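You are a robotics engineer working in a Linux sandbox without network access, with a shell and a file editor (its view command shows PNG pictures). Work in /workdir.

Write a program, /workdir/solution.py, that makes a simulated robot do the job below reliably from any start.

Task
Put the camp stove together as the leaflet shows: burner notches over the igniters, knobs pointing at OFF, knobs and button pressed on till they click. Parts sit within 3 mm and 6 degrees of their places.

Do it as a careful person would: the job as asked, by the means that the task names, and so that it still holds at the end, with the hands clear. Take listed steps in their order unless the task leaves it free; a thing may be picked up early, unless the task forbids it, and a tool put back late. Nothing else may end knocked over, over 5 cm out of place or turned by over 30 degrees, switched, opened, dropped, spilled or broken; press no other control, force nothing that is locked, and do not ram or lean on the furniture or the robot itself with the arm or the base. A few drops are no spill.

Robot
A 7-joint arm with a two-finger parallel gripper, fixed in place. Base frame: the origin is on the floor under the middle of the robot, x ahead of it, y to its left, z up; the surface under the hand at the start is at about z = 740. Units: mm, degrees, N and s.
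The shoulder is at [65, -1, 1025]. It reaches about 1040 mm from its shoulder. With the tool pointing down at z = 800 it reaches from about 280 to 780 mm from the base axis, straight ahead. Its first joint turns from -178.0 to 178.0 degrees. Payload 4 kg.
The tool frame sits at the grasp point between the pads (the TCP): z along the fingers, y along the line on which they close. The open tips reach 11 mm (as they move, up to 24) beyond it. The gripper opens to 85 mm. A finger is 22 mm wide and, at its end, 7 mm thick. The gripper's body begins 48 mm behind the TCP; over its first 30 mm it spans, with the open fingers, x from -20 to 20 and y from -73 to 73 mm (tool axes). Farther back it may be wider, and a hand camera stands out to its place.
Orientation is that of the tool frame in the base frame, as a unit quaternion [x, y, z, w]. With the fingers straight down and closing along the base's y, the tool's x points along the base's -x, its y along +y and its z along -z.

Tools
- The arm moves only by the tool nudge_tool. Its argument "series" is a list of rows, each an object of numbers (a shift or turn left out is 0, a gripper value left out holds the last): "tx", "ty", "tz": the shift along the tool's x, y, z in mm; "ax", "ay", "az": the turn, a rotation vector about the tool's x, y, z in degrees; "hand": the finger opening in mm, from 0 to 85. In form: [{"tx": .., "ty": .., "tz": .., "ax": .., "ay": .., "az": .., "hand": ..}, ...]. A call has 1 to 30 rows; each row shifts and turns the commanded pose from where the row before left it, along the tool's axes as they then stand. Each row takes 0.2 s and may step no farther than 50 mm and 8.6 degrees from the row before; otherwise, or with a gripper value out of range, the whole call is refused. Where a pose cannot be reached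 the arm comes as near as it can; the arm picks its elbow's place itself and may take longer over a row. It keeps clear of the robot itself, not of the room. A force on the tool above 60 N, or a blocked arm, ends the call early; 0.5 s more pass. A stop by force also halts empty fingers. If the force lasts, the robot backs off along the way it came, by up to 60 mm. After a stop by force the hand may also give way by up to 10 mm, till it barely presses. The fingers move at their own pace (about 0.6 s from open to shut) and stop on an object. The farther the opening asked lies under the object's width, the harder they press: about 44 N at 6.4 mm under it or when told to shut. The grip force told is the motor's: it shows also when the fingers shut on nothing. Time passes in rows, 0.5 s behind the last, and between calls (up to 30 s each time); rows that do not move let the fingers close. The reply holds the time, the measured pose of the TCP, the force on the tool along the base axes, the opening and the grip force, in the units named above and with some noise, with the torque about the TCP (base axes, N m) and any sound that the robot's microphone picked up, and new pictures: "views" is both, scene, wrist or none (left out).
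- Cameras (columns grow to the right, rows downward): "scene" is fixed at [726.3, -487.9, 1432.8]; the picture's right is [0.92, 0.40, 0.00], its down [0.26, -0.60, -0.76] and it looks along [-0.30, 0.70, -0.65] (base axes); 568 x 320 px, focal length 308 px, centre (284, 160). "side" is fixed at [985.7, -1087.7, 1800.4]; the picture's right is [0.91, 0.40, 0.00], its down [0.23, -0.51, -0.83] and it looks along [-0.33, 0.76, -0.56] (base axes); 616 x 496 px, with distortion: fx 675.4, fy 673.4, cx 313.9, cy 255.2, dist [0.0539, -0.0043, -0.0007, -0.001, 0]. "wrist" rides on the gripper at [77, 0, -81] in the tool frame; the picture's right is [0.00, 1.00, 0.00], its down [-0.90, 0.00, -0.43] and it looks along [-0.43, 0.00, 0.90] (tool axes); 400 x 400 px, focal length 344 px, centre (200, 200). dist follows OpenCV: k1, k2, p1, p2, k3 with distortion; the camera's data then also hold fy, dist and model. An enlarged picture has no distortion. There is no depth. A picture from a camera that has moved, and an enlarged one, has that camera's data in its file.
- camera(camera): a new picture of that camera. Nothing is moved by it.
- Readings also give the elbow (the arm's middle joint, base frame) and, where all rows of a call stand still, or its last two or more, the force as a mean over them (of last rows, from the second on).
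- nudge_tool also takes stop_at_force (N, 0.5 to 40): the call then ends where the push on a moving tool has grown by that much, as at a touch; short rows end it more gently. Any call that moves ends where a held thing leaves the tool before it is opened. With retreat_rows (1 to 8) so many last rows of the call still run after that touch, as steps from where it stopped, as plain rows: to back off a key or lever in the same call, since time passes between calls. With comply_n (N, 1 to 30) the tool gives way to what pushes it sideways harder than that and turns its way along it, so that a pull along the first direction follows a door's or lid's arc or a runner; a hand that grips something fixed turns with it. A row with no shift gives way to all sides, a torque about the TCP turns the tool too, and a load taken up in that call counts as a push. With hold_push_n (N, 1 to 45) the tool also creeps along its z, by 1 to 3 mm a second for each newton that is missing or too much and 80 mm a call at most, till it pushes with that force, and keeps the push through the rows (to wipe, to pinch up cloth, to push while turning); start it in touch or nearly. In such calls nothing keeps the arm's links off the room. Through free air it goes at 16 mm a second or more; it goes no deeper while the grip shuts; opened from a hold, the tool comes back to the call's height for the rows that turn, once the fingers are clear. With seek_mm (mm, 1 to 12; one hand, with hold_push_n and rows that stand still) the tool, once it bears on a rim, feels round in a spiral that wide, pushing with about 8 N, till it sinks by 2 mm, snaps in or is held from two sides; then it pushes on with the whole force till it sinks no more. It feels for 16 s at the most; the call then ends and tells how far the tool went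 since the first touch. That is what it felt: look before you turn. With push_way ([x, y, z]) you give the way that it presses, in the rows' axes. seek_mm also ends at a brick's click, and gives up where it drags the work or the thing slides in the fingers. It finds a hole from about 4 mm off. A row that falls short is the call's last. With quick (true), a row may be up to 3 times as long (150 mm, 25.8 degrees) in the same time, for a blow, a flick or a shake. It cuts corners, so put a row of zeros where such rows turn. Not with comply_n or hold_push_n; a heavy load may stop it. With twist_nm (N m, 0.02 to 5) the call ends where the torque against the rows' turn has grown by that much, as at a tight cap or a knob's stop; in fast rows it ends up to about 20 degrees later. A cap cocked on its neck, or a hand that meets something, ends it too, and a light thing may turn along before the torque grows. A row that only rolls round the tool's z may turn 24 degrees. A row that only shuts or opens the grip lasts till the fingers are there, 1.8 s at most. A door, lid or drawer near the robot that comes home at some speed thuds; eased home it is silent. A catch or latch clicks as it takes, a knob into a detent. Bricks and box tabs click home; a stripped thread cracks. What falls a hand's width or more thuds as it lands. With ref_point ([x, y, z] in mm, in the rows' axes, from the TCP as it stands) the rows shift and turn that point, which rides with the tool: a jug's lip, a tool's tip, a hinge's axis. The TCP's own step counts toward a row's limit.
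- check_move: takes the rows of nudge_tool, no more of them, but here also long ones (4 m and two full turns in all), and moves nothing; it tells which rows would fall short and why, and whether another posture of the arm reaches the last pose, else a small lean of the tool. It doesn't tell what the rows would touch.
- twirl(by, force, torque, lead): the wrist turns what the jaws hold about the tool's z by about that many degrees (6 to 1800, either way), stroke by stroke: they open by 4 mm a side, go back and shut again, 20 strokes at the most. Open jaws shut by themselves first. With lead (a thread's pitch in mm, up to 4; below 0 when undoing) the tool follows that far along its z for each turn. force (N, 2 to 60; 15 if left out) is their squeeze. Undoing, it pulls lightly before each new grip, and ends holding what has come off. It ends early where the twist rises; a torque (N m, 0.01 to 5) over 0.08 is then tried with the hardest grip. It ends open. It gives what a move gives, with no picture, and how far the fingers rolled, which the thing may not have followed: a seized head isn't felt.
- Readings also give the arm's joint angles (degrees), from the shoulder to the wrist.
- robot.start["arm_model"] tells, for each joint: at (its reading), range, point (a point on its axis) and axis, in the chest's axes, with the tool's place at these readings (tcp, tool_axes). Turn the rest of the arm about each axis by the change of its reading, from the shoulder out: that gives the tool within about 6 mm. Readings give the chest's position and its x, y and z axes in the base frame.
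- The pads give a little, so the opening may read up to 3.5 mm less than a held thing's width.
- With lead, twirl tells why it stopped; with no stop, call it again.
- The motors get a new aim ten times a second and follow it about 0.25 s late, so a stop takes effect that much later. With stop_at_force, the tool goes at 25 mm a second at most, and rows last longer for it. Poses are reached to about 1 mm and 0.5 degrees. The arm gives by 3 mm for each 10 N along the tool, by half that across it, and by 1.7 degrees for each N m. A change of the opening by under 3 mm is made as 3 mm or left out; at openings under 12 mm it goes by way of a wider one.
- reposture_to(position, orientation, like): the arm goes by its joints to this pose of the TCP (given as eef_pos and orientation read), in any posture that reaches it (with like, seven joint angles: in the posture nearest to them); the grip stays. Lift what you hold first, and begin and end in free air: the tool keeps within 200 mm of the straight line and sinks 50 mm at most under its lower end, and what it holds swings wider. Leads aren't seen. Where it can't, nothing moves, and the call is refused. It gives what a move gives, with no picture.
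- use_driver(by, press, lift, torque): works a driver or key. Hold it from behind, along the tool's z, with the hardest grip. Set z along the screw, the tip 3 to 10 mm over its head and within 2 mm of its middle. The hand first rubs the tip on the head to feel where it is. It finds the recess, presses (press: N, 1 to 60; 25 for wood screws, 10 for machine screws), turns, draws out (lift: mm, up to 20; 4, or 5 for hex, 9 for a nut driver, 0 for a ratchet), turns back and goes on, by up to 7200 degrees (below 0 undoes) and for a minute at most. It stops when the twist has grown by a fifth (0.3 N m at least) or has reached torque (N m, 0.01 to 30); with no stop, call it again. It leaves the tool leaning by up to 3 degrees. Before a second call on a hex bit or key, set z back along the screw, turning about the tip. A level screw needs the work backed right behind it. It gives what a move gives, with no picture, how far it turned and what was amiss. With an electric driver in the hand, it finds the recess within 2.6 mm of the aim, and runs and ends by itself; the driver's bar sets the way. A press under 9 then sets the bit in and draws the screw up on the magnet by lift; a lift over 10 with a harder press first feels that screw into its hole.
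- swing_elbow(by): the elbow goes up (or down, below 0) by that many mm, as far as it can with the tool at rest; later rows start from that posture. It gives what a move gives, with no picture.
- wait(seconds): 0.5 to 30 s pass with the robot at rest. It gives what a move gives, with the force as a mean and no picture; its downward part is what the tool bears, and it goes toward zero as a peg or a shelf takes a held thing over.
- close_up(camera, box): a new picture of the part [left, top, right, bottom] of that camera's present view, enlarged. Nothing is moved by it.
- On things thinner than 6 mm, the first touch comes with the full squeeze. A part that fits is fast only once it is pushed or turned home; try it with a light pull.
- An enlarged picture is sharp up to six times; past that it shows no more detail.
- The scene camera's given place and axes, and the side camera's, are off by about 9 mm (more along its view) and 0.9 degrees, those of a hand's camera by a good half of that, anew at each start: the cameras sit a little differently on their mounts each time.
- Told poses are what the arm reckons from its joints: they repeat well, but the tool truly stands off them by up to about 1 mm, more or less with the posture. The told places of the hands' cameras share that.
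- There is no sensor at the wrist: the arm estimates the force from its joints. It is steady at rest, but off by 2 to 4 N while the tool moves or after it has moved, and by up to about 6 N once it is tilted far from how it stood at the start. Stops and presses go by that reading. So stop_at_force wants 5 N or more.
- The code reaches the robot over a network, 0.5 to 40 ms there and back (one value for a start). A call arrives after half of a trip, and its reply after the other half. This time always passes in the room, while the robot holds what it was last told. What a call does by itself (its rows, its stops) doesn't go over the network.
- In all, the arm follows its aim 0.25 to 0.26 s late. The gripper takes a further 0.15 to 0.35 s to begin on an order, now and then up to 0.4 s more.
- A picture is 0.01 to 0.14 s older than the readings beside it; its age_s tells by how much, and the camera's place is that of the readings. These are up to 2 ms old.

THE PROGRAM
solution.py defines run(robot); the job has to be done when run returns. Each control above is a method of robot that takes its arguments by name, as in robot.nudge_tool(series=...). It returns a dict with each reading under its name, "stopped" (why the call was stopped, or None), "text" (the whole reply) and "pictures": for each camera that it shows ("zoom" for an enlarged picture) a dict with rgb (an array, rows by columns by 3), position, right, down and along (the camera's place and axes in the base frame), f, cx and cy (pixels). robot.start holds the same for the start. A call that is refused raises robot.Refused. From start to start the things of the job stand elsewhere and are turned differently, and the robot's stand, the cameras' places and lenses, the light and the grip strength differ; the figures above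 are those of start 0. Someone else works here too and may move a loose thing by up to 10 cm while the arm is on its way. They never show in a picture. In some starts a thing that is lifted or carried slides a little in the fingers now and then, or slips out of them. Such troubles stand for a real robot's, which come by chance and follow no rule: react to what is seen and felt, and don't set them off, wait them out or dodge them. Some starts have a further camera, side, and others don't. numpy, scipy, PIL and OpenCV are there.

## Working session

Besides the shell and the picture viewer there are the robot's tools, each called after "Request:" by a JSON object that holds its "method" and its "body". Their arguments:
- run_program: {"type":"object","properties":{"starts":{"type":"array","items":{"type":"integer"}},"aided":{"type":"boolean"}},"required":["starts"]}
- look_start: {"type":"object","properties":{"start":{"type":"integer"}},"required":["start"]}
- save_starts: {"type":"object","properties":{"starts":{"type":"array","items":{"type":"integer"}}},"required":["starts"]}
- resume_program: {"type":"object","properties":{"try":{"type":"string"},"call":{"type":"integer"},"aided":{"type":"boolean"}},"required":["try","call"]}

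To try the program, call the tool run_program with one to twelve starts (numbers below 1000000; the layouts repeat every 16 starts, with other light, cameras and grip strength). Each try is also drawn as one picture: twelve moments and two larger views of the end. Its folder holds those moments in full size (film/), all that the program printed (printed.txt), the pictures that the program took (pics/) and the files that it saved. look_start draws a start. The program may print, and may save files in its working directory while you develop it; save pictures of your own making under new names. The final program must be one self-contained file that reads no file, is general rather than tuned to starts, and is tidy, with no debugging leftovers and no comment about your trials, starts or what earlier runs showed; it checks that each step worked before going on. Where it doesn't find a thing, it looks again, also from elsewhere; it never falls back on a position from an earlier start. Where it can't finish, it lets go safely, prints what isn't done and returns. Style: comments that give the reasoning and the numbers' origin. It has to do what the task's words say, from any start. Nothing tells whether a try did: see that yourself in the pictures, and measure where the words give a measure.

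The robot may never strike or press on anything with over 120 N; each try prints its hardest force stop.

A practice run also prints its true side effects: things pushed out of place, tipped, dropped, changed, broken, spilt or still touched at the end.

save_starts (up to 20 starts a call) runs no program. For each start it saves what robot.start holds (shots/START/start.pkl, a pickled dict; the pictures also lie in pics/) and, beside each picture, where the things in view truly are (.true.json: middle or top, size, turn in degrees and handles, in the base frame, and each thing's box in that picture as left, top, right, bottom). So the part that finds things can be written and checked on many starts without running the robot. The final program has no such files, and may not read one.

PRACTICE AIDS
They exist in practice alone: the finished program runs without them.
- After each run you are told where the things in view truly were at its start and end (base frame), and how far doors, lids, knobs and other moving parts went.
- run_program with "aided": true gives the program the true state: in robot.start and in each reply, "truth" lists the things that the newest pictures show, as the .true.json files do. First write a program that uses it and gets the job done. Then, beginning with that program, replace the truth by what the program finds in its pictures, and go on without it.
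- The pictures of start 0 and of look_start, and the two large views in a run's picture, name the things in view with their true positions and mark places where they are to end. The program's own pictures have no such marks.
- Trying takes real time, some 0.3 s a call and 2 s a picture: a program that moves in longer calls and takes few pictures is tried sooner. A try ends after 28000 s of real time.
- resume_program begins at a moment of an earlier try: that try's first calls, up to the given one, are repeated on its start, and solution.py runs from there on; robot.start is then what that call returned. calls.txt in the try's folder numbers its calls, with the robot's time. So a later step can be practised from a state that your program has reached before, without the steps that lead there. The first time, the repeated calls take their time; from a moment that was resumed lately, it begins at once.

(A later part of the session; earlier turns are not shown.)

View /tmp/m.png

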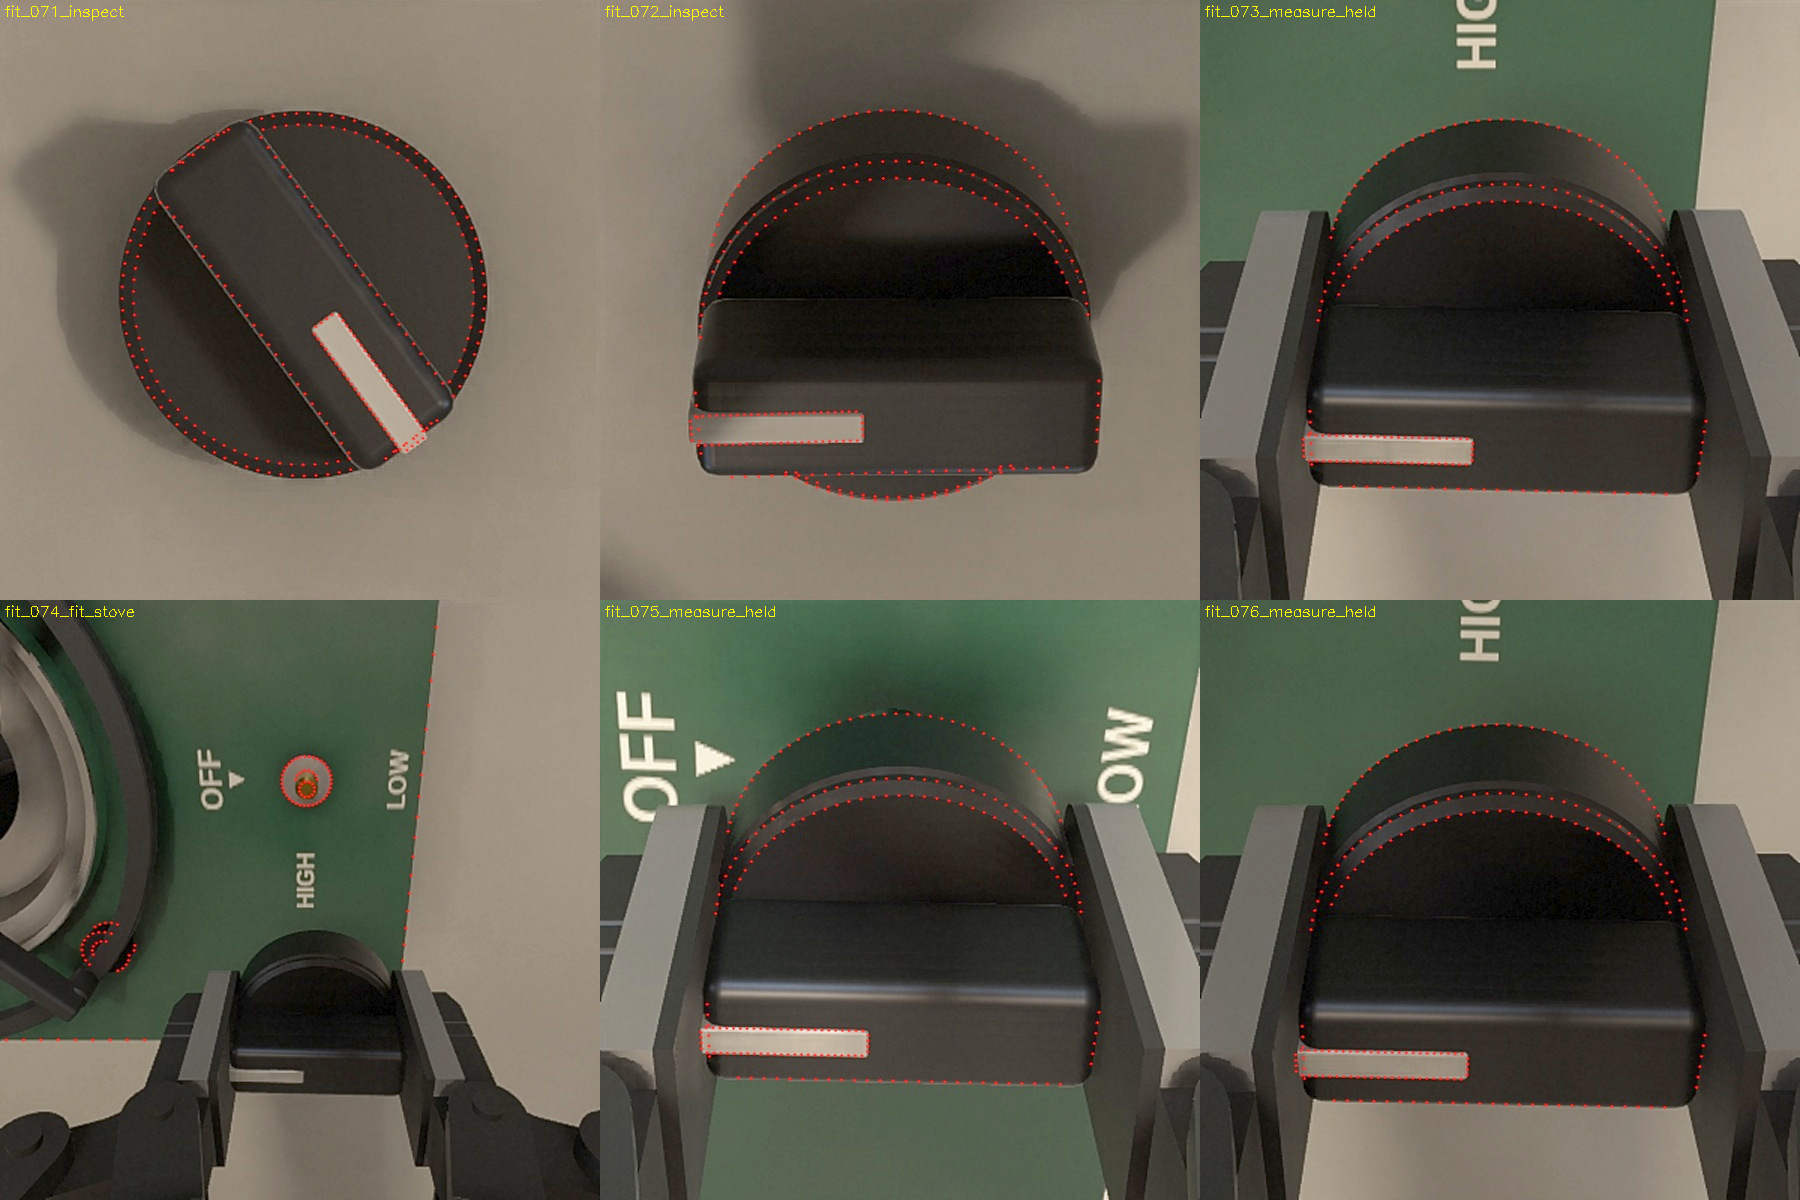

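```bash
cd /workdir; ls; wc -l src/*.py dev/*.py; cat src/1_shapes.py
```

```text
dev
pics
runs
shots
solution.py
src
start0
   392 src/1_shapes.py
   294 src/2_vision.py
   143 src/3_arm.py
   227 src/4_scene.py
    63 src/5_plan.py
   221 src/6_job.py
    52 dev/ba.py
    36 dev/ba_parts.py
    40 dev/ba_parts2.py
    45 dev/ba_parts3.py
    36 dev/ba_stove.py
    35 dev/ba_stove2.py
    62 dev/base.py
    89 dev/dbg.py
    31 dev/det.py
    13 dev/det2.py
    22 dev/e1.py
    25 dev/e2.py
    48 dev/e3.py
    32 dev/e4.py
    25 dev/lib.py
    14 dev/mont.py
    33 dev/off.py
    22 dev/plan.py
    19 dev/t_survey.py
    40 dev/teeth.py
  2059 total
"""Put the camp stove together in the order of its leaflet.

Drip bowls, burner heads, flame caps, pan supports, knobs, igniter button.

Everything is found by laying edge models of the stove and its parts over pictures of the
hand camera. A held part and its seat are measured from one and the same pose just above
the seat, so that errors of the arm and of the camera's mount cancel. Each part is felt
home by force and looked at again before the next one is fetched.

Units are mm, degrees, N and s. Poses are 4 x 4 matrices in the robot's base frame.
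"""
import dataclasses
import functools
import itertools

import cv2
import numpy as np
from scipy.spatial.transform import Rotation


class Trouble(Exception):
    """A step did not work out; the message says what was seen or felt."""


# ---------------------------------------------------------------------------- geometry

UP = np.array([0.0, 0.0, 1.0])
inv = np.linalg.inv
norm = np.linalg.norm


def frame(place=(0, 0, 0), turn=(0, 0, 0)):
    """A pose from a place and a rotation vector."""
    pose = np.eye(4)
    pose[:3, :3] = cv2.Rodrigues(np.radians(np.asarray(turn, float)))[0]
    pose[:3, 3] = place
    return pose


def level(place=(0, 0, 0), yaw=0.0):
    return frame(place, (0, 0, yaw))


def pointing_down(place, yaw, tilt=0.0):
    """A tool pose with x towards yaw; a tilt swings the fingers to the camera's side."""
    return level(place, yaw) @ np.diag([1.0, -1, -1, 1]) @ frame(turn=(0, tilt, 0))


def shifted(pose, by):
    return frame(by) @ pose


def carry(pose, points):
    """Points of a pose's own frame, in the frame that the pose is given in."""
    return np.asarray(points, float) @ pose[:3, :3].T + pose[:3, 3]


def turn_of(pose):
    return np.degrees(Rotation.from_matrix(pose[:3, :3]).as_rotvec())


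def azimuth(vector):
    return np.degrees(np.arctan2(vector[1], vector[0]))


def yaw_of(pose):
    return azimuth(pose[:, 0])


def tilt_of(pose):
    return np.degrees(np.arccos(np.clip(pose[2, 2], -1, 1)))


def wrap(angle, period=360.0):
    return (angle + period / 2) % period - period / 2


def steps(span, step):
    """Offsets from -span to span that include zero."""
    count = int(round(span / step))
    return np.arange(-count, count + 1) * step


def grid(*axes):
    return np.array(list(itertools.product(*axes)), float)


# ------------------------------------------------------------------------------ shapes

# An edge shows from everywhere, only where its outer side faces the eye (the foot of a
# wall), or only where it faces away (a rounded edge, which is sharp as an outline alone).
ALWAYS, FACING, AWAY = 0, 1, -1


class Shape:
    """The edges that a thing shows, and upright tubes and boxes that fill its body."""

    def __init__(self, spacing=1.5):
        self.spacing = spacing
        self.points = np.zeros((0, 3))
        self.tangents = np.zeros((0, 3))
        self.sides = np.zeros(0)
        self.tubes = []
        self.boxes = []

    def _add(self, points, tangents, side):
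        self.points = np.vstack([self.points, points])
        self.tangents = np.vstack([self.tangents, tangents])
        self.sides = np.append(self.sides, np.full(len(points), side))

    def circle(self, radius, z, side=ALWAYS, at=(0, 0), count=None):
        count = count or max(16, int(2 * np.pi * radius / self.spacing))
        angle = (np.arange(count) + 0.5) * 2 * np.pi / count
        cos, sin = np.cos(angle), np.sin(angle)
        points = np.column_stack([at[0] + radius * cos, at[1] + radius * sin, 0 * cos + z])
        self._add(points, np.column_stack([-sin, cos, 0 * cos]), side)

    def line(self, start, end, side=ALWAYS, spacing=None):
        """A straight edge; its outer side is on the right, seen from above."""
        start, way = np.array(start, float), np.subtract(end, start)
        count = max(2, int(norm(way) / (spacing or self.spacing)))
        along = (np.arange(count)[:, None] + 0.5) / count
        self._add(start + along * way, np.tile(way / norm(way), (count, 1)), side)

    def rectangle(self, x0, x1, half, z, side=ALWAYS, yaw=0.0, corner=0.0, spacing=None):
        """A level rectangle along x, turned by yaw, without its rounded corners."""
        corners = carry(level(yaw=yaw),
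                        [(x0, -half, z), (x1, -half, z), (x1, half, z), (x0, half, z)])
        for start, end in zip(corners, np.roll(corners, -1, 0)):
            cut = corner * (end - start) / norm(end - start)
            self.line(start + cut, end - cut, side, spacing)

    def tube(self, inner, outer, z0, z1, at=(0, 0)):
        self.tubes.append((np.array(at, float), inner, outer, z0, z1))

    def box(self, low, high, yaw=0.0):
        pose = level(yaw=yaw) @ frame(np.add(low, high) / 2)
        self.boxes.append((inv(pose), np.abs(np.subtract(high, low)) / 2))

    def hides(self, eye, points):
        """Which of the points lie behind or in the body, seen from eye."""
        skin = 0.2  # keeps an edge from being hidden by the very body it lies on
        hidden = np.zeros(len(points), bool)
        ray = eye - points + 1e-9
        for at, inner, outer, z0, z1 in self.tubes:
            ends = (np.array([[z0 + skin], [z1 - skin]]) - points[:, 2]) / ray[:, 2]
            first, last = np.clip(np.sort(ends, 0), 0, 1)
            start, way = points[:, :2] - at, ray[:, :2]
            nearest = np.clip(-(start * way).sum(1) / (way * way).sum(1), first, last)
            radii = [norm(start + t[:, None] * way, axis=1) for t in (nearest, first, last)]
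            hidden |= ((last > first) & (radii[0] < outer - skin)
                       & (np.maximum(radii[1], radii[2]) > inner + skin))
        for into, half in self.boxes:
            start, way = carry(into, points), ray @ into[:3, :3].T
            ends = np.sort([(skin - half - start) / way, (half - skin - start) / way], 0)
            hidden |= np.maximum(ends[0].max(1), 0) < np.minimum(ends[1].min(1), 1)
        return hidden

    def distance(self, points):
        """The least distance of the points from the body; below zero inside it."""
        excesses = [np.abs(carry(into, points)) - half for into, half in self.boxes]
        for at, inner, outer, z0, z1 in self.tubes:
            radius, z = norm(points[:, :2] - at, axis=1), points[:, 2]
            beside = np.maximum(radius - outer, inner - radius) if inner else radius - outer
            excesses.append(np.column_stack([beside, np.maximum(z - z1, z0 - z)]))
        return min((norm(np.maximum(e, 0), axis=1) + np.minimum(e.max(1), 0)).min()
                   for e in excesses)


# The kit's dimensions were triangulated with the hand camera, to about 0.2 mm. A thing's
# origin is the middle of its underside. The stove's x runs along its front towards the
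# small burner and its y to its back, which is where the OFF marks lie from the stems.
STOVE_HALF = np.array([210.0, 135.0])
STOVE_TOP = 70.0
STEM_FOOT, STEM_TOP = 73.0, 83.5
LARGE, SMALL = (-103.0, 35.0), (103.0, 35.0)
LEFT_STEM, MIDDLE_STEM, RIGHT_STEM = (-103.0, -98.0), (0.0, -98.0), (103.0, -98.0)
LEG_RADIUS = 86.0
DIAGONALS = (45, 135, 225, 315)


def stove_shape():
    shape = Shape(3.0)
    shape.rectangle(-STOVE_HALF[0], STOVE_HALF[0], STOVE_HALF[1], STOVE_TOP, spacing=7)
    shape.box((*-STOVE_HALF, 0), (*STOVE_HALF, STOVE_TOP))
    shape.box((-7, 135, 20), (7, 152, 50))  # gas inlet
    for burner, well, pedestal in ((LARGE, 60.1, 22.0), (SMALL, 50.1, 15.0)):
        shape.circle(well, STOVE_TOP, at=burner)
        shape.circle(pedestal, STOVE_TOP, at=burner, count=48)
        shape.circle(8.25, 81.3, at=burner, count=24)  # the jet and its chamfer
        shape.circle(10.0, 79.4, at=burner, count=24)
        shape.tube(0, 10.0, STOVE_TOP, 79.4, burner)
        shape.tube(0, 8.25, 79.0, 81.3, burner)
        igniter = (burner[0], burner[1] - pedestal - 4)
        shape.circle(2.25, 77.3, at=igniter, count=8)
        for yaw in DIAGONALS:
            socket = burner + level(yaw=yaw)[:2, 0] * LEG_RADIUS
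            shape.circle(8.45, 77.0, at=socket, count=24)
            shape.circle(8.45, STOVE_TOP, FACING, at=socket, count=24)
            shape.circle(4.75, 77.0, at=socket)
            shape.tube(4.75, 8.45, STOVE_TOP, 77.0, socket)
    for stem in (LEFT_STEM, MIDDLE_STEM, RIGHT_STEM):
        shape.circle(7.85, STEM_FOOT, at=stem, count=36)
        shape.circle(2.3, STEM_TOP, at=stem, count=12)
        shape.circle(3.5, STEM_FOOT, FACING, at=stem)
        shape.tube(0, 3.5, STEM_FOOT, STEM_TOP - 1.2, stem)
    return shape


def bowl_shape(rim, hole):
    """A floor with a hole, a cone, a flat flange and an upright lip 2.5 mm thick."""
    shape = Shape(3.0)
    for radius, z in ((rim, 26.7), (rim - 2.5, 26.7), (rim - 11.5, 18.7), (rim - 16.6, 2.7),
                      (hole, 2.7)):
        shape.circle(radius, z)
    shape.circle(rim - 2.5, 18.9, AWAY)
    shape.tube(rim - 2.5, rim, 16.5, 26.7)
    shape.tube(rim - 11.5, rim, 16.5, 18.7)
    shape.tube(rim - 14, rim - 10, 2.7, 11)
    shape.tube(hole, rim - 14, 0, 2.7)
    return shape


def head_shape(radius):
    """A toothed ring with a chamfered boss; the notch, 7.1 mm wide, lies towards -y."""
    shape, boss, half = Shape(), radius - 7.25, 3.55
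    shape.circle(radius, 0, FACING)
    shape.circle(boss, 14, FACING)
    shape.circle(boss, 18.5)
    shape.circle(boss - 1.5, 20)
    shape.circle(10.6, 20)
    back, mouth = -radius + 6.8, -np.sqrt(radius ** 2 - half ** 2)
    for x in (-half, half):
        shape.line((x, back, 14), (x, mouth, 14), spacing=0.3)
    shape.line((-half, back, 14), (half, back, 14), spacing=0.6)
    shape.tube(10.6, boss, 0, 18.5)
    shape.tube(10.6, boss - 1.5, 18, 20)
    shape.tube(10.6, radius, 0, 14)
    return shape


def puck_shape(radius, height, chamfer):
    """A flame cap or the button: a cylinder with a chamfered top."""
    shape = Shape(radius / 16)
    shape.circle(radius, 0, FACING)
    shape.circle(radius, height - chamfer)
    shape.circle(radius - chamfer, height)
    shape.tube(0, radius, 0, height - chamfer)
    shape.tube(0, radius - chamfer, 0, height)
    return shape


def support_shape():
    """A ring on four legs, each with a prong on top that points inwards."""
    shape = Shape(4.0)
    shape.circle(89.4, 22.5)
    shape.circle(82.4, 22.5)
    shape.circle(89.4, 16, FACING)
    shape.circle(82.4, 16, AWAY)
    shape.tube(82.4, 89.4, 16, 22.5)
    for yaw in DIAGONALS:
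        leg = level(yaw=yaw)[:2, 0] * LEG_RADIUS
        shape.rectangle(34.3, 88.6, 2.75, 40.2, AWAY, yaw, 1.0, spacing=1.5)
        shape.rectangle(34.3, 81.0, 2.75, 30.6, FACING, yaw, 1.0, spacing=1.5)
        shape.circle(3.9, 1.2, FACING, at=leg)
        shape.box((34.3, -2.75, 30.6), (88.6, 2.75, 40.2), yaw)
        shape.tube(0, 3.9, 1.2, 32, leg)
    return shape


def knob_shape():
    """A disc with a bar across it; the white pointer on the bar lies towards +y."""
    shape = Shape(1.2)
    shape.circle(18.8, 0.2, FACING)
    shape.circle(18.6, 12.4)
    shape.circle(17.4, 13.5)
    shape.rectangle(-17.6, 17.6, 5.75, 26.3, AWAY, 90, 2.0)
    shape.rectangle(3.1, 18.1, 1.5, 27.5, ALWAYS, 90, 0.2, spacing=0.6)
    shape.tube(0, 18.6, 0, 12.4)
    shape.tube(0, 17.4, 12, 13.5)
    shape.box((-5.75, -17.6, 13), (5.75, 17.6, 26.3))
    return shape


STOVE = stove_shape()

# The hand camera as the robot tells it; its true mount is measured at the start.
CAMERA_TILT = 25.48
CAMERA = frame((76.8, 0, -80.5), (0, -CAMERA_TILT, 0)) @ level(yaw=90)
PAD_HALF = 11.0


def tip_depth(opening):
    """How far the fingertips reach beyond the TCP, as felt by touching a table."""
    return np.interp(opening, (0, 12, 25, 45, 60, 70, 85), (23.4, 24, 23.4, 21.1, 18.5, 16, 10.7))


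@functools.lru_cache(None)
def hand_shape(opening):
    """Boxes round fingers, links, camera and wrist; its points cover their undersides."""
    shape, half, tip = Shape(), opening / 2, tip_depth(opening)
    blocks = [((-20, -73, -110), (20, 73, -52)), ((-58, -18, -120), (-35, 18, -80)),
              ((-48, -48, -360), (48, 48, -95))]
    for side in (-1, 1):
        blocks += [((-PAD_HALF, side * half, tip - 16), (PAD_HALF, side * (half + 7.5), tip)),
                   ((-12, side * half, tip - 40), (12, side * (half + 12), tip - 16)),
                   ((-20, side * half, -52), (20, side * (half + 31), tip - 38))]
    for low, high in blocks:
        shape.box(low, high)
    blocks += [((60, -22, -110), (102, 22, -76)), ((40, -45, -175), (92, 45, -120))]
    for low, high in blocks:
        xs, ys = (np.linspace(a, b, int(abs(b - a) / 11) + 2) for a, b in zip(low[:2], high[:2]))
        shape.points = np.vstack([shape.points, grid(xs, ys, high[2:]),
                                  grid(*zip(low[:2], high[:2]), low[2:])])
    return shape


@dataclasses.dataclass(eq=False)
class Kind:
    """What is known of one sort of part."""
    name: str
    shape: Shape
    radius: float
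    height: float
    rings: list  # (radius, z) of the circles by which it is spotted from afar
    period: int  # the turn after which it looks the same again; 0 for a round part
    look: str  # 'dark', 'red' or 'metal'
    width: float  # the thickness that the fingers take
    band: tuple  # the heights between which they take it
    grips: list  # (x, y, yaw): where they take it, and the direction of the tool's x
    seat_z: float  # the height of its underside when it is home
    lead: float  # how far above that it first meets the stove
    clicks: bool = False


ALL_ROUND = range(0, 360, 15)


def grips_at(radius, directions, turns):
    """Grips at a radius, with the tool's x turned from the outward direction."""
    return [(*level(yaw=direction)[:2, 0] * radius, direction + turn)
            for direction in directions for turn in turns]


def bowl_kind(name, rim, hole):
    # Wider than the gripper, so it is held by its lip, 1.5 mm above the flange. The
    # flange's underside, 16.5 mm up, comes to lie on the stove's top.
    return Kind(name, bowl_shape(rim, hole), rim, 26.7,
                rings=[(rim - 1.2, 27), (rim - 11.5, 20), (rim - 16.6, 3), (hole, 3)],
                period=0, look='metal', width=2.5, band=(20.2, 26.7),
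                grips=grips_at(rim - 1.25, ALL_ROUND, (-90, 90)), seat_z=STOVE_TOP - 16.5, lead=28)


def head_kind(name, radius):
    # The notch stays within 55 degrees of the camera's side: in view, and off the pads.
    return Kind(name, head_shape(radius), radius, 20,
                rings=[(radius - 1, 14), (radius - 8, 20), (10.6, 20)],
                period=360, look='metal', width=2 * radius, band=(2.5, 14),
                grips=grips_at(0, [-90], range(-55, 56, 10)), seat_z=STOVE_TOP, lead=11.3)


def cap_kind(name, radius):
    # Its recess goes over the head's boss, 6 mm high.
    return Kind(name, puck_shape(radius, 11, 1.5), radius, 11, rings=[(radius, 10)],
                period=0, look='dark', width=2 * radius, band=(1.8, 9.5),
                grips=grips_at(0, ALL_ROUND, [0]), seat_z=STOVE_TOP + 14, lead=6)


LARGE_BOWL = bowl_kind('large drip bowl', 67.3, 32.9)
SMALL_BOWL = bowl_kind('small drip bowl', 57.3, 25.9)
LARGE_HEAD = head_kind('large burner head', 29.0)
SMALL_HEAD = head_kind('small burner head', 22.0)
LARGE_CAP = cap_kind('large flame cap', 29.5)
SMALL_CAP = cap_kind('small flame cap', 22.5)
# Held by a prong's inner end, which is nearest to its centre of weight.
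SUPPORT = Kind('pan support', support_shape(), 90, 41, rings=[(89.4, 20), (82.4, 20)],
               period=90, look='dark', width=5.5, band=(28.0, 40.2),
               grips=grips_at(48, DIAGONALS, (0, 180)), seat_z=STOVE_TOP, lead=7)
# Held by its disc, which leaves the hand's yaw free; the bar passes between the fingers.
KNOB = Kind('knob', knob_shape(), 18.8, 27.5, rings=[(18.6, 10)],
            period=360, look='dark', width=37.4, band=(2.5, 12.4),
            grips=grips_at(0, ALL_ROUND, [0]), seat_z=STEM_FOOT, lead=10.5, clicks=True)
BUTTON = Kind('igniter button', puck_shape(10, 18, 2), 10, 18, rings=[(10, 14)],
              period=0, look='red', width=20.0, band=(4.0, 16),
              grips=grips_at(0, ALL_ROUND, [0]), seat_z=STEM_FOOT, lead=10.5, clicks=True)

# The leaflet's steps 2 to 7. Every part goes on unturned in the stove's frame, which puts
# the notches over the igniters, the legs into the sockets and the pointers at OFF.
STEPS = [(LARGE_BOWL, LARGE), (SMALL_BOWL, SMALL), (LARGE_HEAD, LARGE), (SMALL_HEAD, SMALL),
         (LARGE_CAP, LARGE), (SMALL_CAP, SMALL), (SUPPORT, LARGE), (SUPPORT, SMALL),
         (KNOB, LEFT_STEM), (KNOB, RIGHT_STEM), (BUTTON, MIDDLE_STEM)]
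KINDS = list(dict.fromkeys(kind for kind, _ in STEPS))
```

```bash
cd /workdir; cat src/2_vision.py src/3_arm.py
```

```text
# ------------------------------------------------------------------------------ vision

def sample(image, pixels):
    """The image's values at an array of (column, row) pairs with two leading axes."""
    pixels = np.clip(pixels, -1e4, 1e4).astype(np.float32)
    return cv2.remap(image, pixels[..., 0], pixels[..., 1], cv2.INTER_LINEAR)


def edge_field(image, valid=None):
    """Thinned edges as (cos, sin) of twice their normal's angle, and the grain's slope.

    Doubling the angle makes the sense of the contrast irrelevant, and an edge counts
    about one as soon as it stands out of the grain, so that light hardly matters.
    """
    dx, dy = cv2.Sobel(image, -1, 1, 0) / 8, cv2.Sobel(image, -1, 0, 1) / 8
    xx, yy, xy = (dx * dx).sum(2), (dy * dy).sum(2), (dx * dy).sum(2)
    slope = np.sqrt(xx + yy)
    valid = np.ones(slope.shape, bool) if valid is None else valid
    grain = max(0.0015, float(np.median(slope[valid]))) if valid.any() else 1.0
    angle = 0.5 * np.arctan2(2 * xy, xx - yy)
    across = np.dstack([np.cos(angle), np.sin(angle)])
    pixels = np.dstack(np.meshgrid(np.arange(slope.shape[1]), np.arange(slope.shape[0])))
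    ridge = valid & (slope >= sample(slope, pixels + across))
    ridge &= slope > sample(slope, pixels - across)
    weight = ridge / (xx + yy + (3 * grain) ** 2)
    return (np.dstack([xx - yy, 2 * xy]) * weight[..., None]).astype(np.float32), grain


def spread(field, sigma):
    """An edge field widened to sigma pixels, with a lone edge still counting one."""
    wide = cv2.GaussianBlur(field, (0, 0), sigma) * np.float32(np.sqrt(2 * np.pi) * sigma)
    return wide / np.maximum(1, norm(wide, axis=2, keepdims=True))


class Picture:
    """One picture with its camera. mount corrects the told camera; opening is the hand's."""

    def __init__(self, data, mount=np.eye(4), opening=None):
        self.rgb = np.ascontiguousarray(data['rgb'])
        axes = np.column_stack([data['right'], data['down'], data['along']])
        self.told = frame(data['position'], np.degrees(Rotation.from_matrix(axes).as_rotvec()))
        self.mount = mount
        self.focal = data['f']
        self.middle = np.array([data['cx'], data['cy']]) - 0.5
        self.size = np.array(self.rgb.shape[1::-1])
        # The square root evens out the contrast of edges in the light and in the shade.
        self.image = cv2.GaussianBlur(np.sqrt(self.rgb.astype(np.float32) / 255), (0, 0), 0.8)
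        self.field, self.grain = edge_field(self.image)
        self.tool = self.told @ inv(CAMERA)
        self.hand = [] if opening is None else [(hand_shape(round(opening)), self.tool)]

    @property
    def camera(self):
        return self.told @ self.mount

    def project(self, points, camera=None):
        """Pixels of points. The side camera's slight distortion is left out."""
        seen = carry(inv(self.camera if camera is None else camera), points)
        return seen[..., :2] / np.maximum(seen[..., 2:], 1.0) * self.focal + self.middle

    def inside(self, pixels):
        return ((pixels > 3) & (pixels < self.size - 4)).all(-1)

    def scale(self, points):
        """Pixels per mm at the points."""
        return self.focal / np.median(carry(inv(self.camera), points)[..., 2])

    def ground(self, z):
        """Where the picture's middle lies on the level z."""
        eye, along = self.camera[:3, 3], self.camera[:3, 2]
        return eye + along * (z - eye[2]) / along[2]

    def unhidden(self, points, bodies):
        eye, clear = self.camera[:3, 3], self.inside(self.project(points))
        for shape, pose in list(bodies) + self.hand:
            into = inv(pose)
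            clear[clear] = ~shape.hides(carry(into, eye), carry(into, points[clear]))
        return clear

    def edges(self, shape, pose, bodies):
        """The shape's edge points that show here: which they are, and their normals."""
        points, tangents = carry(pose, shape.points), shape.tangents @ pose[:3, :3].T
        outward = np.cross(tangents, pose[:3, 2])
        facing = (outward * (self.camera[:3, 3] - points)).sum(1)
        which = np.flatnonzero(shape.sides * facing >= 0)
        which = which[self.unhidden(points[which], [(shape, pose)] + list(bodies))]
        way = self.project(points[which] + 0.1 * tangents[which]) - self.project(points[which])
        return which, way[:, ::-1] * [1, -1] / (norm(way, axis=1, keepdims=True) + 1e-12)

    def nearest_edges(self, pixels, normals, window):
        """How far along each normal, within window pixels, an edge lies; nan if none."""
        offsets = steps(window + 1.5, 0.5)
        lines = pixels[:, None] + offsets[:, None] * normals[:, None]
        beside = 1.2 * normals[:, None, ::-1] * [1, -1]
        left, middle, right = (sample(self.image, lines + k * beside) for k in (-1, 0, 1))
        profile = (left + middle + right) / 3
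        slope = norm(profile[:, 2:] - profile[:, :-2], axis=2)
        before, here, after = slope[:, :-2], slope[:, 1:-1], slope[:, 2:]
        askew = norm(right - left, axis=2)[:, 2:-2] / 2.4
        offsets = offsets[2:-2]
        peak = (here >= before) & (here > after) & (here > 2 * self.grain) & (askew < 0.6 * here)
        merit = peak * np.minimum(here, 12 * self.grain) * np.exp(-(offsets / window) ** 2)
        best = np.arange(len(pixels)), merit.argmax(1)
        bend = np.minimum(before[best] - 2 * here[best] + after[best], -1e-9)
        found = offsets[best[1]] + 0.25 * (before[best] - after[best]) / bend
        return np.where(merit[best] > 0, found, np.nan)

    def from_above(self, image, centre, half, z, cell):
        """An image laid on the level z round centre: the map, its points, where it holds."""
        xs, ys = np.meshgrid(centre[0] + steps(half, cell), centre[1] + steps(half, cell))
        points = np.dstack([xs, ys, 0 * xs + z])
        pixels = self.project(points)
        return sample(image, pixels), points, self.inside(pixels)


def rank_poses(shape, guesses, shifts, picture, bodies, tolerance):
    """(score, pose) with the best of the shifts for each guess, best first.

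    The score is the share of the shown edges that have a like edge within tolerance mm.
    """
    field = spread(picture.field, max(0.8, tolerance * picture.scale(guesses[0][None, :3, 3])))
    ranked = []
    for guess in guesses:
        which, normals = picture.edges(shape, guess, bodies)
        if len(which) < 12:
            continue
        some = slice(None, None, 1 + len(which) // 500)
        points, (nx, ny) = carry(guess, shape.points[which[some]]), normals[some].T
        found = sample(field, picture.project(points + shifts[:, None]))
        scores = (found[..., 0] * (nx * nx - ny * ny) + found[..., 1] * 2 * nx * ny).mean(1)
        ranked.append((scores.max(), shifted(guess, shifts[scores.argmax()])))
    return sorted(ranked, key=lambda entry: -entry[0])


class Fit:
    """A fitted pose, the share of the edges that were found, and the pose's spread."""

    def __init__(self, pose, quality=0.0, spread=np.full(6, np.inf)):
        self.pose, self.quality, self.spread = pose, quality, spread


# What the task tells of the hand camera's mount: off by about 5 mm and 0.5 degrees.
MOUNT_DOUBT = (5, 5, 5, 0.5, 0.5, 0.5)


def refine(shape, pose, pictures, bodies, doubt, windows=(1.0, 0.6, 0.35, 0.35), expected=None,
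           axes=np.eye(4), mount_too=False):
    """Pull a shape's edges on to those of the pictures, by robust least squares.

    The pose stays near expected (else near itself) as far as doubt says: three shifts and
    three turns, about axes that are given in the shape's frame. windows are the search
    widths in mm, round by round. With mount_too the pictures' mount is fitted as well.
    """
    expected = pose if expected is None else expected
    doubt = np.concatenate([doubt, MOUNT_DOUBT if mount_too else []])
    mount = pictures[0].mount
    away = inv(expected @ axes) @ pose @ axes
    state = np.concatenate([away[:3, 3], turn_of(away), mount[:3, 3], turn_of(mount)])
    state = state[:len(doubt)]

    def placed(values):
        thing = expected @ axes @ frame(values[:3], values[3:6]) @ inv(axes)
        return thing, frame(values[6:9], values[9:]) if mount_too else mount

    for window in windows:
        pose, mount = placed(state)
        probes = [placed(state + 1e-3 * unit) for unit in np.eye(len(state))]
        rows, shown, matched = [], 0, 0
        for picture in pictures:
            picture.mount = mount
            which, normals = picture.edges(shape, pose, bodies)
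            if len(which) < 12:
                continue
            points = shape.points[which]
            pixels, scale = picture.project(carry(pose, points)), picture.scale(carry(pose, points))
            reach = max(1.5, window * scale)
            gaps = picture.nearest_edges(pixels, normals, reach)
            slopes = [((picture.project(carry(thing, points), picture.told @ other) - pixels)
                       * normals).sum(1) / 1e-3 for thing, other in probes]
            # Errors along an edge go together, so a picture counts as 60 points at most.
            noise = max(0.35, 0.06 * scale)
            trust = np.full(len(gaps), min(1.0, 60 / len(gaps)) / noise ** 2)
            softness = np.full(len(gaps), max(noise, 0.3 * reach))
            rows.append(np.column_stack([gaps, trust, softness] + slopes)[~np.isnan(gaps)])
            shown += len(gaps)
            matched += (np.abs(gaps) < max(0.9, 0.25 * scale)).sum()
        if shown < 12:
            return Fit(pose)
        rows, change = np.vstack(rows), np.zeros(len(state))
        (gaps, trust, softness), slopes = rows[:, :3].T, rows[:, 3:]
        for _ in range(6):
            weighted = slopes.T * trust / (1 + ((gaps - slopes @ change) / softness) ** 2)
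            normal = weighted @ slopes + np.diag(doubt ** -2.0)
            change = np.linalg.solve(normal, weighted @ gaps - state / doubt ** 2)
        state = state + change
    pose, mount = placed(state)
    for picture in pictures:
        picture.mount = mount
    return Fit(pose, matched / shown, np.sqrt(np.diag(inv(normal)))[:6])


def peaks(scores, count, apart):
    """The indices of a map's highest values, at least apart cells from each other."""
    scores = scores.astype(np.float32)
    for _ in range(count):
        row, column = np.unravel_index(scores.argmax(), scores.shape)
        yield row, column
        cv2.circle(scores, (int(column), int(row)), int(apart), -1e9, -1)


def green_plates(picture, centre, half, z, cell):
    """(score, pose) of the places where a green plate of the stove's size shows."""
    red, green, blue = cv2.GaussianBlur(picture.rgb.astype(np.float32) + 4, (0, 0), 1).T
    # The enamel has half as much green again as red; table and wall have less than red.
    greenness = np.clip((np.log(green / np.maximum(red, 0.9 * blue)).T - 0.03) / 0.15, 0, 1)
    plan, points, _ = picture.from_above(greenness, centre, half, z + STOVE_TOP, cell)
    patch = np.dstack(np.meshgrid(steps(290, cell), steps(290, cell)))
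    yaws, maps = np.arange(0, 180, 3), []
    for yaw in yaws:
        beyond = (np.abs(patch @ level(yaw=yaw)[:2, :2]) - STOVE_HALF).max(2)
        plate, border = beyond < 0, (beyond >= 0) & (beyond < 40)
        kernel = plate / plate.sum() - border / border.sum()
        maps.append(cv2.filter2D(plan, -1, kernel, borderType=cv2.BORDER_CONSTANT))
    best, which = np.max(maps, 0), np.argmax(maps, 0)
    return [(best[at], level((*points[at][:2], z), yaws[which[at]]))
            for at in peaks(best, 2, 300 / cell) if best[at] > 0.2]


def spot_rings(picture, kinds, z, bodies):
    """(score, kind, place) wherever the circles of a kind of part show on the level z."""
    cell = 1.0
    centre = picture.ground(z)
    half = min(300.0, 0.62 * picture.size[0] / picture.scale(centre[None]))

    @functools.lru_cache(None)
    def field_at(height):
        plan, points, valid = picture.from_above(picture.image, centre, half, z + height, cell)
        coarse = points[::5, ::5]
        clear = picture.unhidden(coarse.reshape(-1, 3), bodies).reshape(coarse.shape[:2])
        clear = cv2.resize(clear.astype(np.uint8), valid.shape, interpolation=cv2.INTER_NEAREST)
        return spread(edge_field(plan, valid & (clear > 0))[0], 1.2), points

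    spots = []
    for kind in kinds:
        scores = 0
        for radius, height in kind.rings:
            field, points = field_at(height)
            x, y = np.meshgrid(steps(radius + 2, cell), steps(radius + 2, cell))
            ring = np.maximum(0, 1 - np.abs(np.hypot(x, y) - radius) / cell)
            angle = 2 * np.arctan2(y, x)
            for channel, wave in enumerate((np.cos(angle), np.sin(angle))):
                scores += cv2.filter2D(field[..., channel], -1, ring * wave / ring.sum(),
                                       borderType=cv2.BORDER_CONSTANT) / len(kind.rings)
        spots += [(float(scores[at]), kind, np.array([*points[at][:2], z]))
                  for at in peaks(scores, 3, kind.radius / cell) if scores[at] > 0.4]
    return spots


def has_look(picture, kind, place):
    """Whether the colour at a place is a kind's, measured against what lies round it."""
    angles = np.radians(np.arange(0, 360, 10))
    circle = np.column_stack([np.cos(angles), np.sin(angles), 0 * angles])

    def colour(radii, z):
        pixels = picture.project(np.vstack([place + r * circle + z * UP for r in radii]))
        pixels = pixels[picture.inside(pixels)]
        return np.median(sample(picture.image, pixels[None])[0], 0) ** 2 if len(pixels) else 1

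    hollow = kind.width < kind.radius / 4
    radii = [kind.radius - 4] if hollow else [0.5 * kind.radius, 0.75 * kind.radius]
    tone = colour(radii, kind.rings[0][1]) / colour([kind.radius + 12, kind.radius + 18], 0)
    tone = tone * np.ones(3)
    # Black parts have 0.2 to 0.6 of the table's brightness and bare metal 0.8 or more.
    if kind.look == 'red':
        return tone[0] > 1.25 * tone[1]
    return tone.mean() < 0.7 if kind.look == 'dark' else tone.mean() > 0.55


def search(shape, guesses, picture, bodies, span, turn):
    """The best (score, pose) within span mm and turn degrees of the guesses, coarse to fine."""
    reach = norm(shape.points[:, :2], axis=1).max()
    while True:
        step = max(0.6, span / 8)
        turn_step = np.degrees(1.3 * step / reach)
        poses = [guess @ level(yaw=yaw) for guess in guesses for yaw in steps(turn, turn_step)]
        shifts = grid(steps(span, step), steps(span, step), [0])
        ranked = rank_poses(shape, poses, shifts, picture, bodies, 0.7 * step)
        if not ranked:
            return 0.0, guesses[0]
        if step < 1.3:
            return ranked[0]
        guesses, span, turn = [ranked[0][1]], 2 * step, min(turn, 1.5 * turn_step)


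# --------------------------------------------------------------------------------- arm

def signed_angle(start, end, axis):
    return np.degrees(np.arctan2(np.cross(start, end) @ axis, start @ end))


class Arm:
    """Moves to poses, takes pictures and keeps the last readings."""

    def __init__(self, robot):
        self.robot, self.reading = robot, robot.start
        self.mount = np.eye(4)
        model = robot.start['arm_model']
        joints = np.array(model['point']) + robot.start['chest position']
        self.shoulder = np.array([*joints[0, :2], joints[1, 2]])
        self.upper, self.fore = norm(joints[3] - joints[1]), norm(joints[5] - joints[3])
        self.hand = norm(np.subtract(model['tcp'], model['point'][5]))

    @property
    def pose(self):
        turn = Rotation.from_quat(self.reading['orientation']).as_rotvec()
        return frame(self.reading['eef_pos'], np.degrees(turn))

    @property
    def opening(self):
        return self.reading['gripper_width']

    def posture(self, pose):
        """The seven joint angles that reach a pose with the elbow straight up, or None."""
        wrist = pose[:3, 3] - self.hand * pose[:3, 2] - self.shoulder
        span, out = norm(wrist), np.hypot(*wrist[:2])
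        bend = (span ** 2 - self.upper ** 2 - self.fore ** 2) / (2 * self.upper * self.fore)
        if abs(bend) > 1 or out < 200:
            return None
        elbow = np.arccos(bend)
        pitch = np.arctan2(out, wrist[2]) - np.arcsin(self.fore * np.sin(elbow) / span)
        radial = np.array([*wrist[:2] / out, 0])
        forearm = np.sin(pitch + elbow) * radial + np.cos(pitch + elbow) * UP
        hinge = np.cross(forearm, pose[:3, 2])
        return np.array([azimuth(wrist), np.degrees(pitch), 0, np.degrees(elbow),
                         signed_angle(np.cross(UP, radial), hinge, -forearm),
                         np.degrees(np.arctan2(norm(hinge), forearm @ pose[:3, 2])),
                         signed_angle(hinge, -pose[:3, 1], -pose[:3, 2])])

    def strain(self, pose):
        """A cost that grows towards the joints' ends, a straight elbow or a straight wrist."""
        joints = self.posture(pose)
        if joints is None:
            return np.inf
        base, _, _, elbow, roll, wrist, spin = np.abs(joints)
        if not (20 < elbow < 142 and 16 < wrist < 112 and spin < 166 and base < 165 and roll < 80):
            return np.inf
        return sum(max(0.0, excess) ** 2 for excess in (
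            (48 - elbow) / 16, (elbow - 130) / 10, (35 - wrist) / 15, (spin - 135) / 25))

    def path(self, start, end, step, spin=None):
        """Poses from start to end, a row apart, that never wind the wrist past its stop.

        The tool's yaw is counted from the direction in which the arm points, on the
        branch that the last joint is on (spin is its reading at the start).
        """
        ends = []
        for pose, last in ((start, spin), (end, None)):
            if last is None:
                joints = self.posture(pose)
                last = 0.0 if joints is None else joints[6]
            outward = azimuth(pose[:3, 3] - self.shoulder)
            yaw = outward + last + wrap(yaw_of(pose) - outward - last)
            lean = turn_of(inv(pointing_down((0, 0, 0), yaw)) @ pose)
            ends.append(np.concatenate([pose[:3, 3], [yaw], lean]))
        way = ends[1] - ends[0]
        count = max(1, int(np.ceil(max(norm(way[:3]) / step, (abs(way[3]) + norm(way[4:])) / 8))))
        between = (ends[0] + way * (k + 1) / count for k in range(count))
        return [pointing_down(at[:3], at[3]) @ frame(turn=at[4:]) for at in between]

    def nudge(self, rows, **options):
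        self.reading = self.robot.nudge_tool(series=rows, **options)
        return self.reading['stopped']

    def rows(self, poses):
        rows = []
        for before, after in zip([self.pose] + poses, poses):
            step = inv(before) @ after
            values = np.concatenate([step[:3, 3], turn_of(step)])
            rows.append(dict(zip(('tx', 'ty', 'tz', 'ax', 'ay', 'az'), values.tolist())))
        return rows

    def route(self, pose, step):
        return self.rows(self.path(self.pose, pose, step, self.reading['joint angles'][6]))

    def move(self, pose, step=45.0, opening=None):
        """Go to a pose through free air; a last still row lets the arm come to rest.

        Rows follow the tool's axes, which are up to half a degree off what was commanded,
        so a long way can end some mm off and is then finished in a second go.
        """
        for _ in range(2):
            rows = self.route(pose, step) + [{}]
            if opening is not None:
                rows[0]['hand'] = float(opening)
            for first in range(0, len(rows), 30):
                if self.nudge(rows[first:first + 30]):
                    raise Trouble('a move was stopped: ' + self.reading['stopped'])
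            if norm(self.pose[:3, 3] - pose[:3, 3]) < 4:
                return
        raise Trouble('the arm fell short of a pose')

    def feel(self, pose, step, force=8.0):
        """Go to a pose and stop at a touch. The force reads up to 4 N off in motion."""
        stopped = self.nudge(self.route(pose, step)[:30], stop_at_force=force)
        return bool(stopped)

    def grip(self, opening):
        self.nudge([{'hand': float(opening)}, {}, {}])

    def raise_elbow(self, pose):
        """Go to a pose by the joints, which undoes the elbow's sideways drift."""
        quaternion = Rotation.from_matrix(pose[:3, :3]).as_quat()
        try:
            self.reading = self.robot.reposture_to(
                position=pose[:3, 3].tolist(), orientation=quaternion.tolist(),
                like=self.posture(pose).tolist())
        except self.robot.Refused:
            self.move(pose)

    def picture(self, camera='wrist'):
        data = self.robot.camera(camera=camera)['pictures'][camera]
        return Picture(data, self.mount, self.opening) if camera == 'wrist' else Picture(data)

    def close_up(self, points, margin):
        """An enlarged picture of the hand camera round some points, margin mm wider."""
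        view = self.robot.start['pictures']['wrist']
        size = view['rgb'].shape[0]
        seen = carry(inv(self.pose @ CAMERA @ self.mount), points)
        pixels = np.clip(seen[:, :2] / seen[:, 2:] * view['f'] + [view['cx'], view['cy']], 0, size)
        half = np.ptp(pixels, axis=0).max() / 2 + margin * view['f'] / seen[:, 2].mean()
        half = np.clip(half, size / 12, size / 2)  # six times is the sharpest it gets
        middle = np.clip((pixels.min(0) + pixels.max(0)) / 2, half, size - half)
        box = np.concatenate([middle - half, middle + half]).clip(0, size).tolist()
        reply = self.robot.close_up(camera='wrist', box=box)
        return Picture(reply['pictures']['zoom'], self.mount, self.opening)
```

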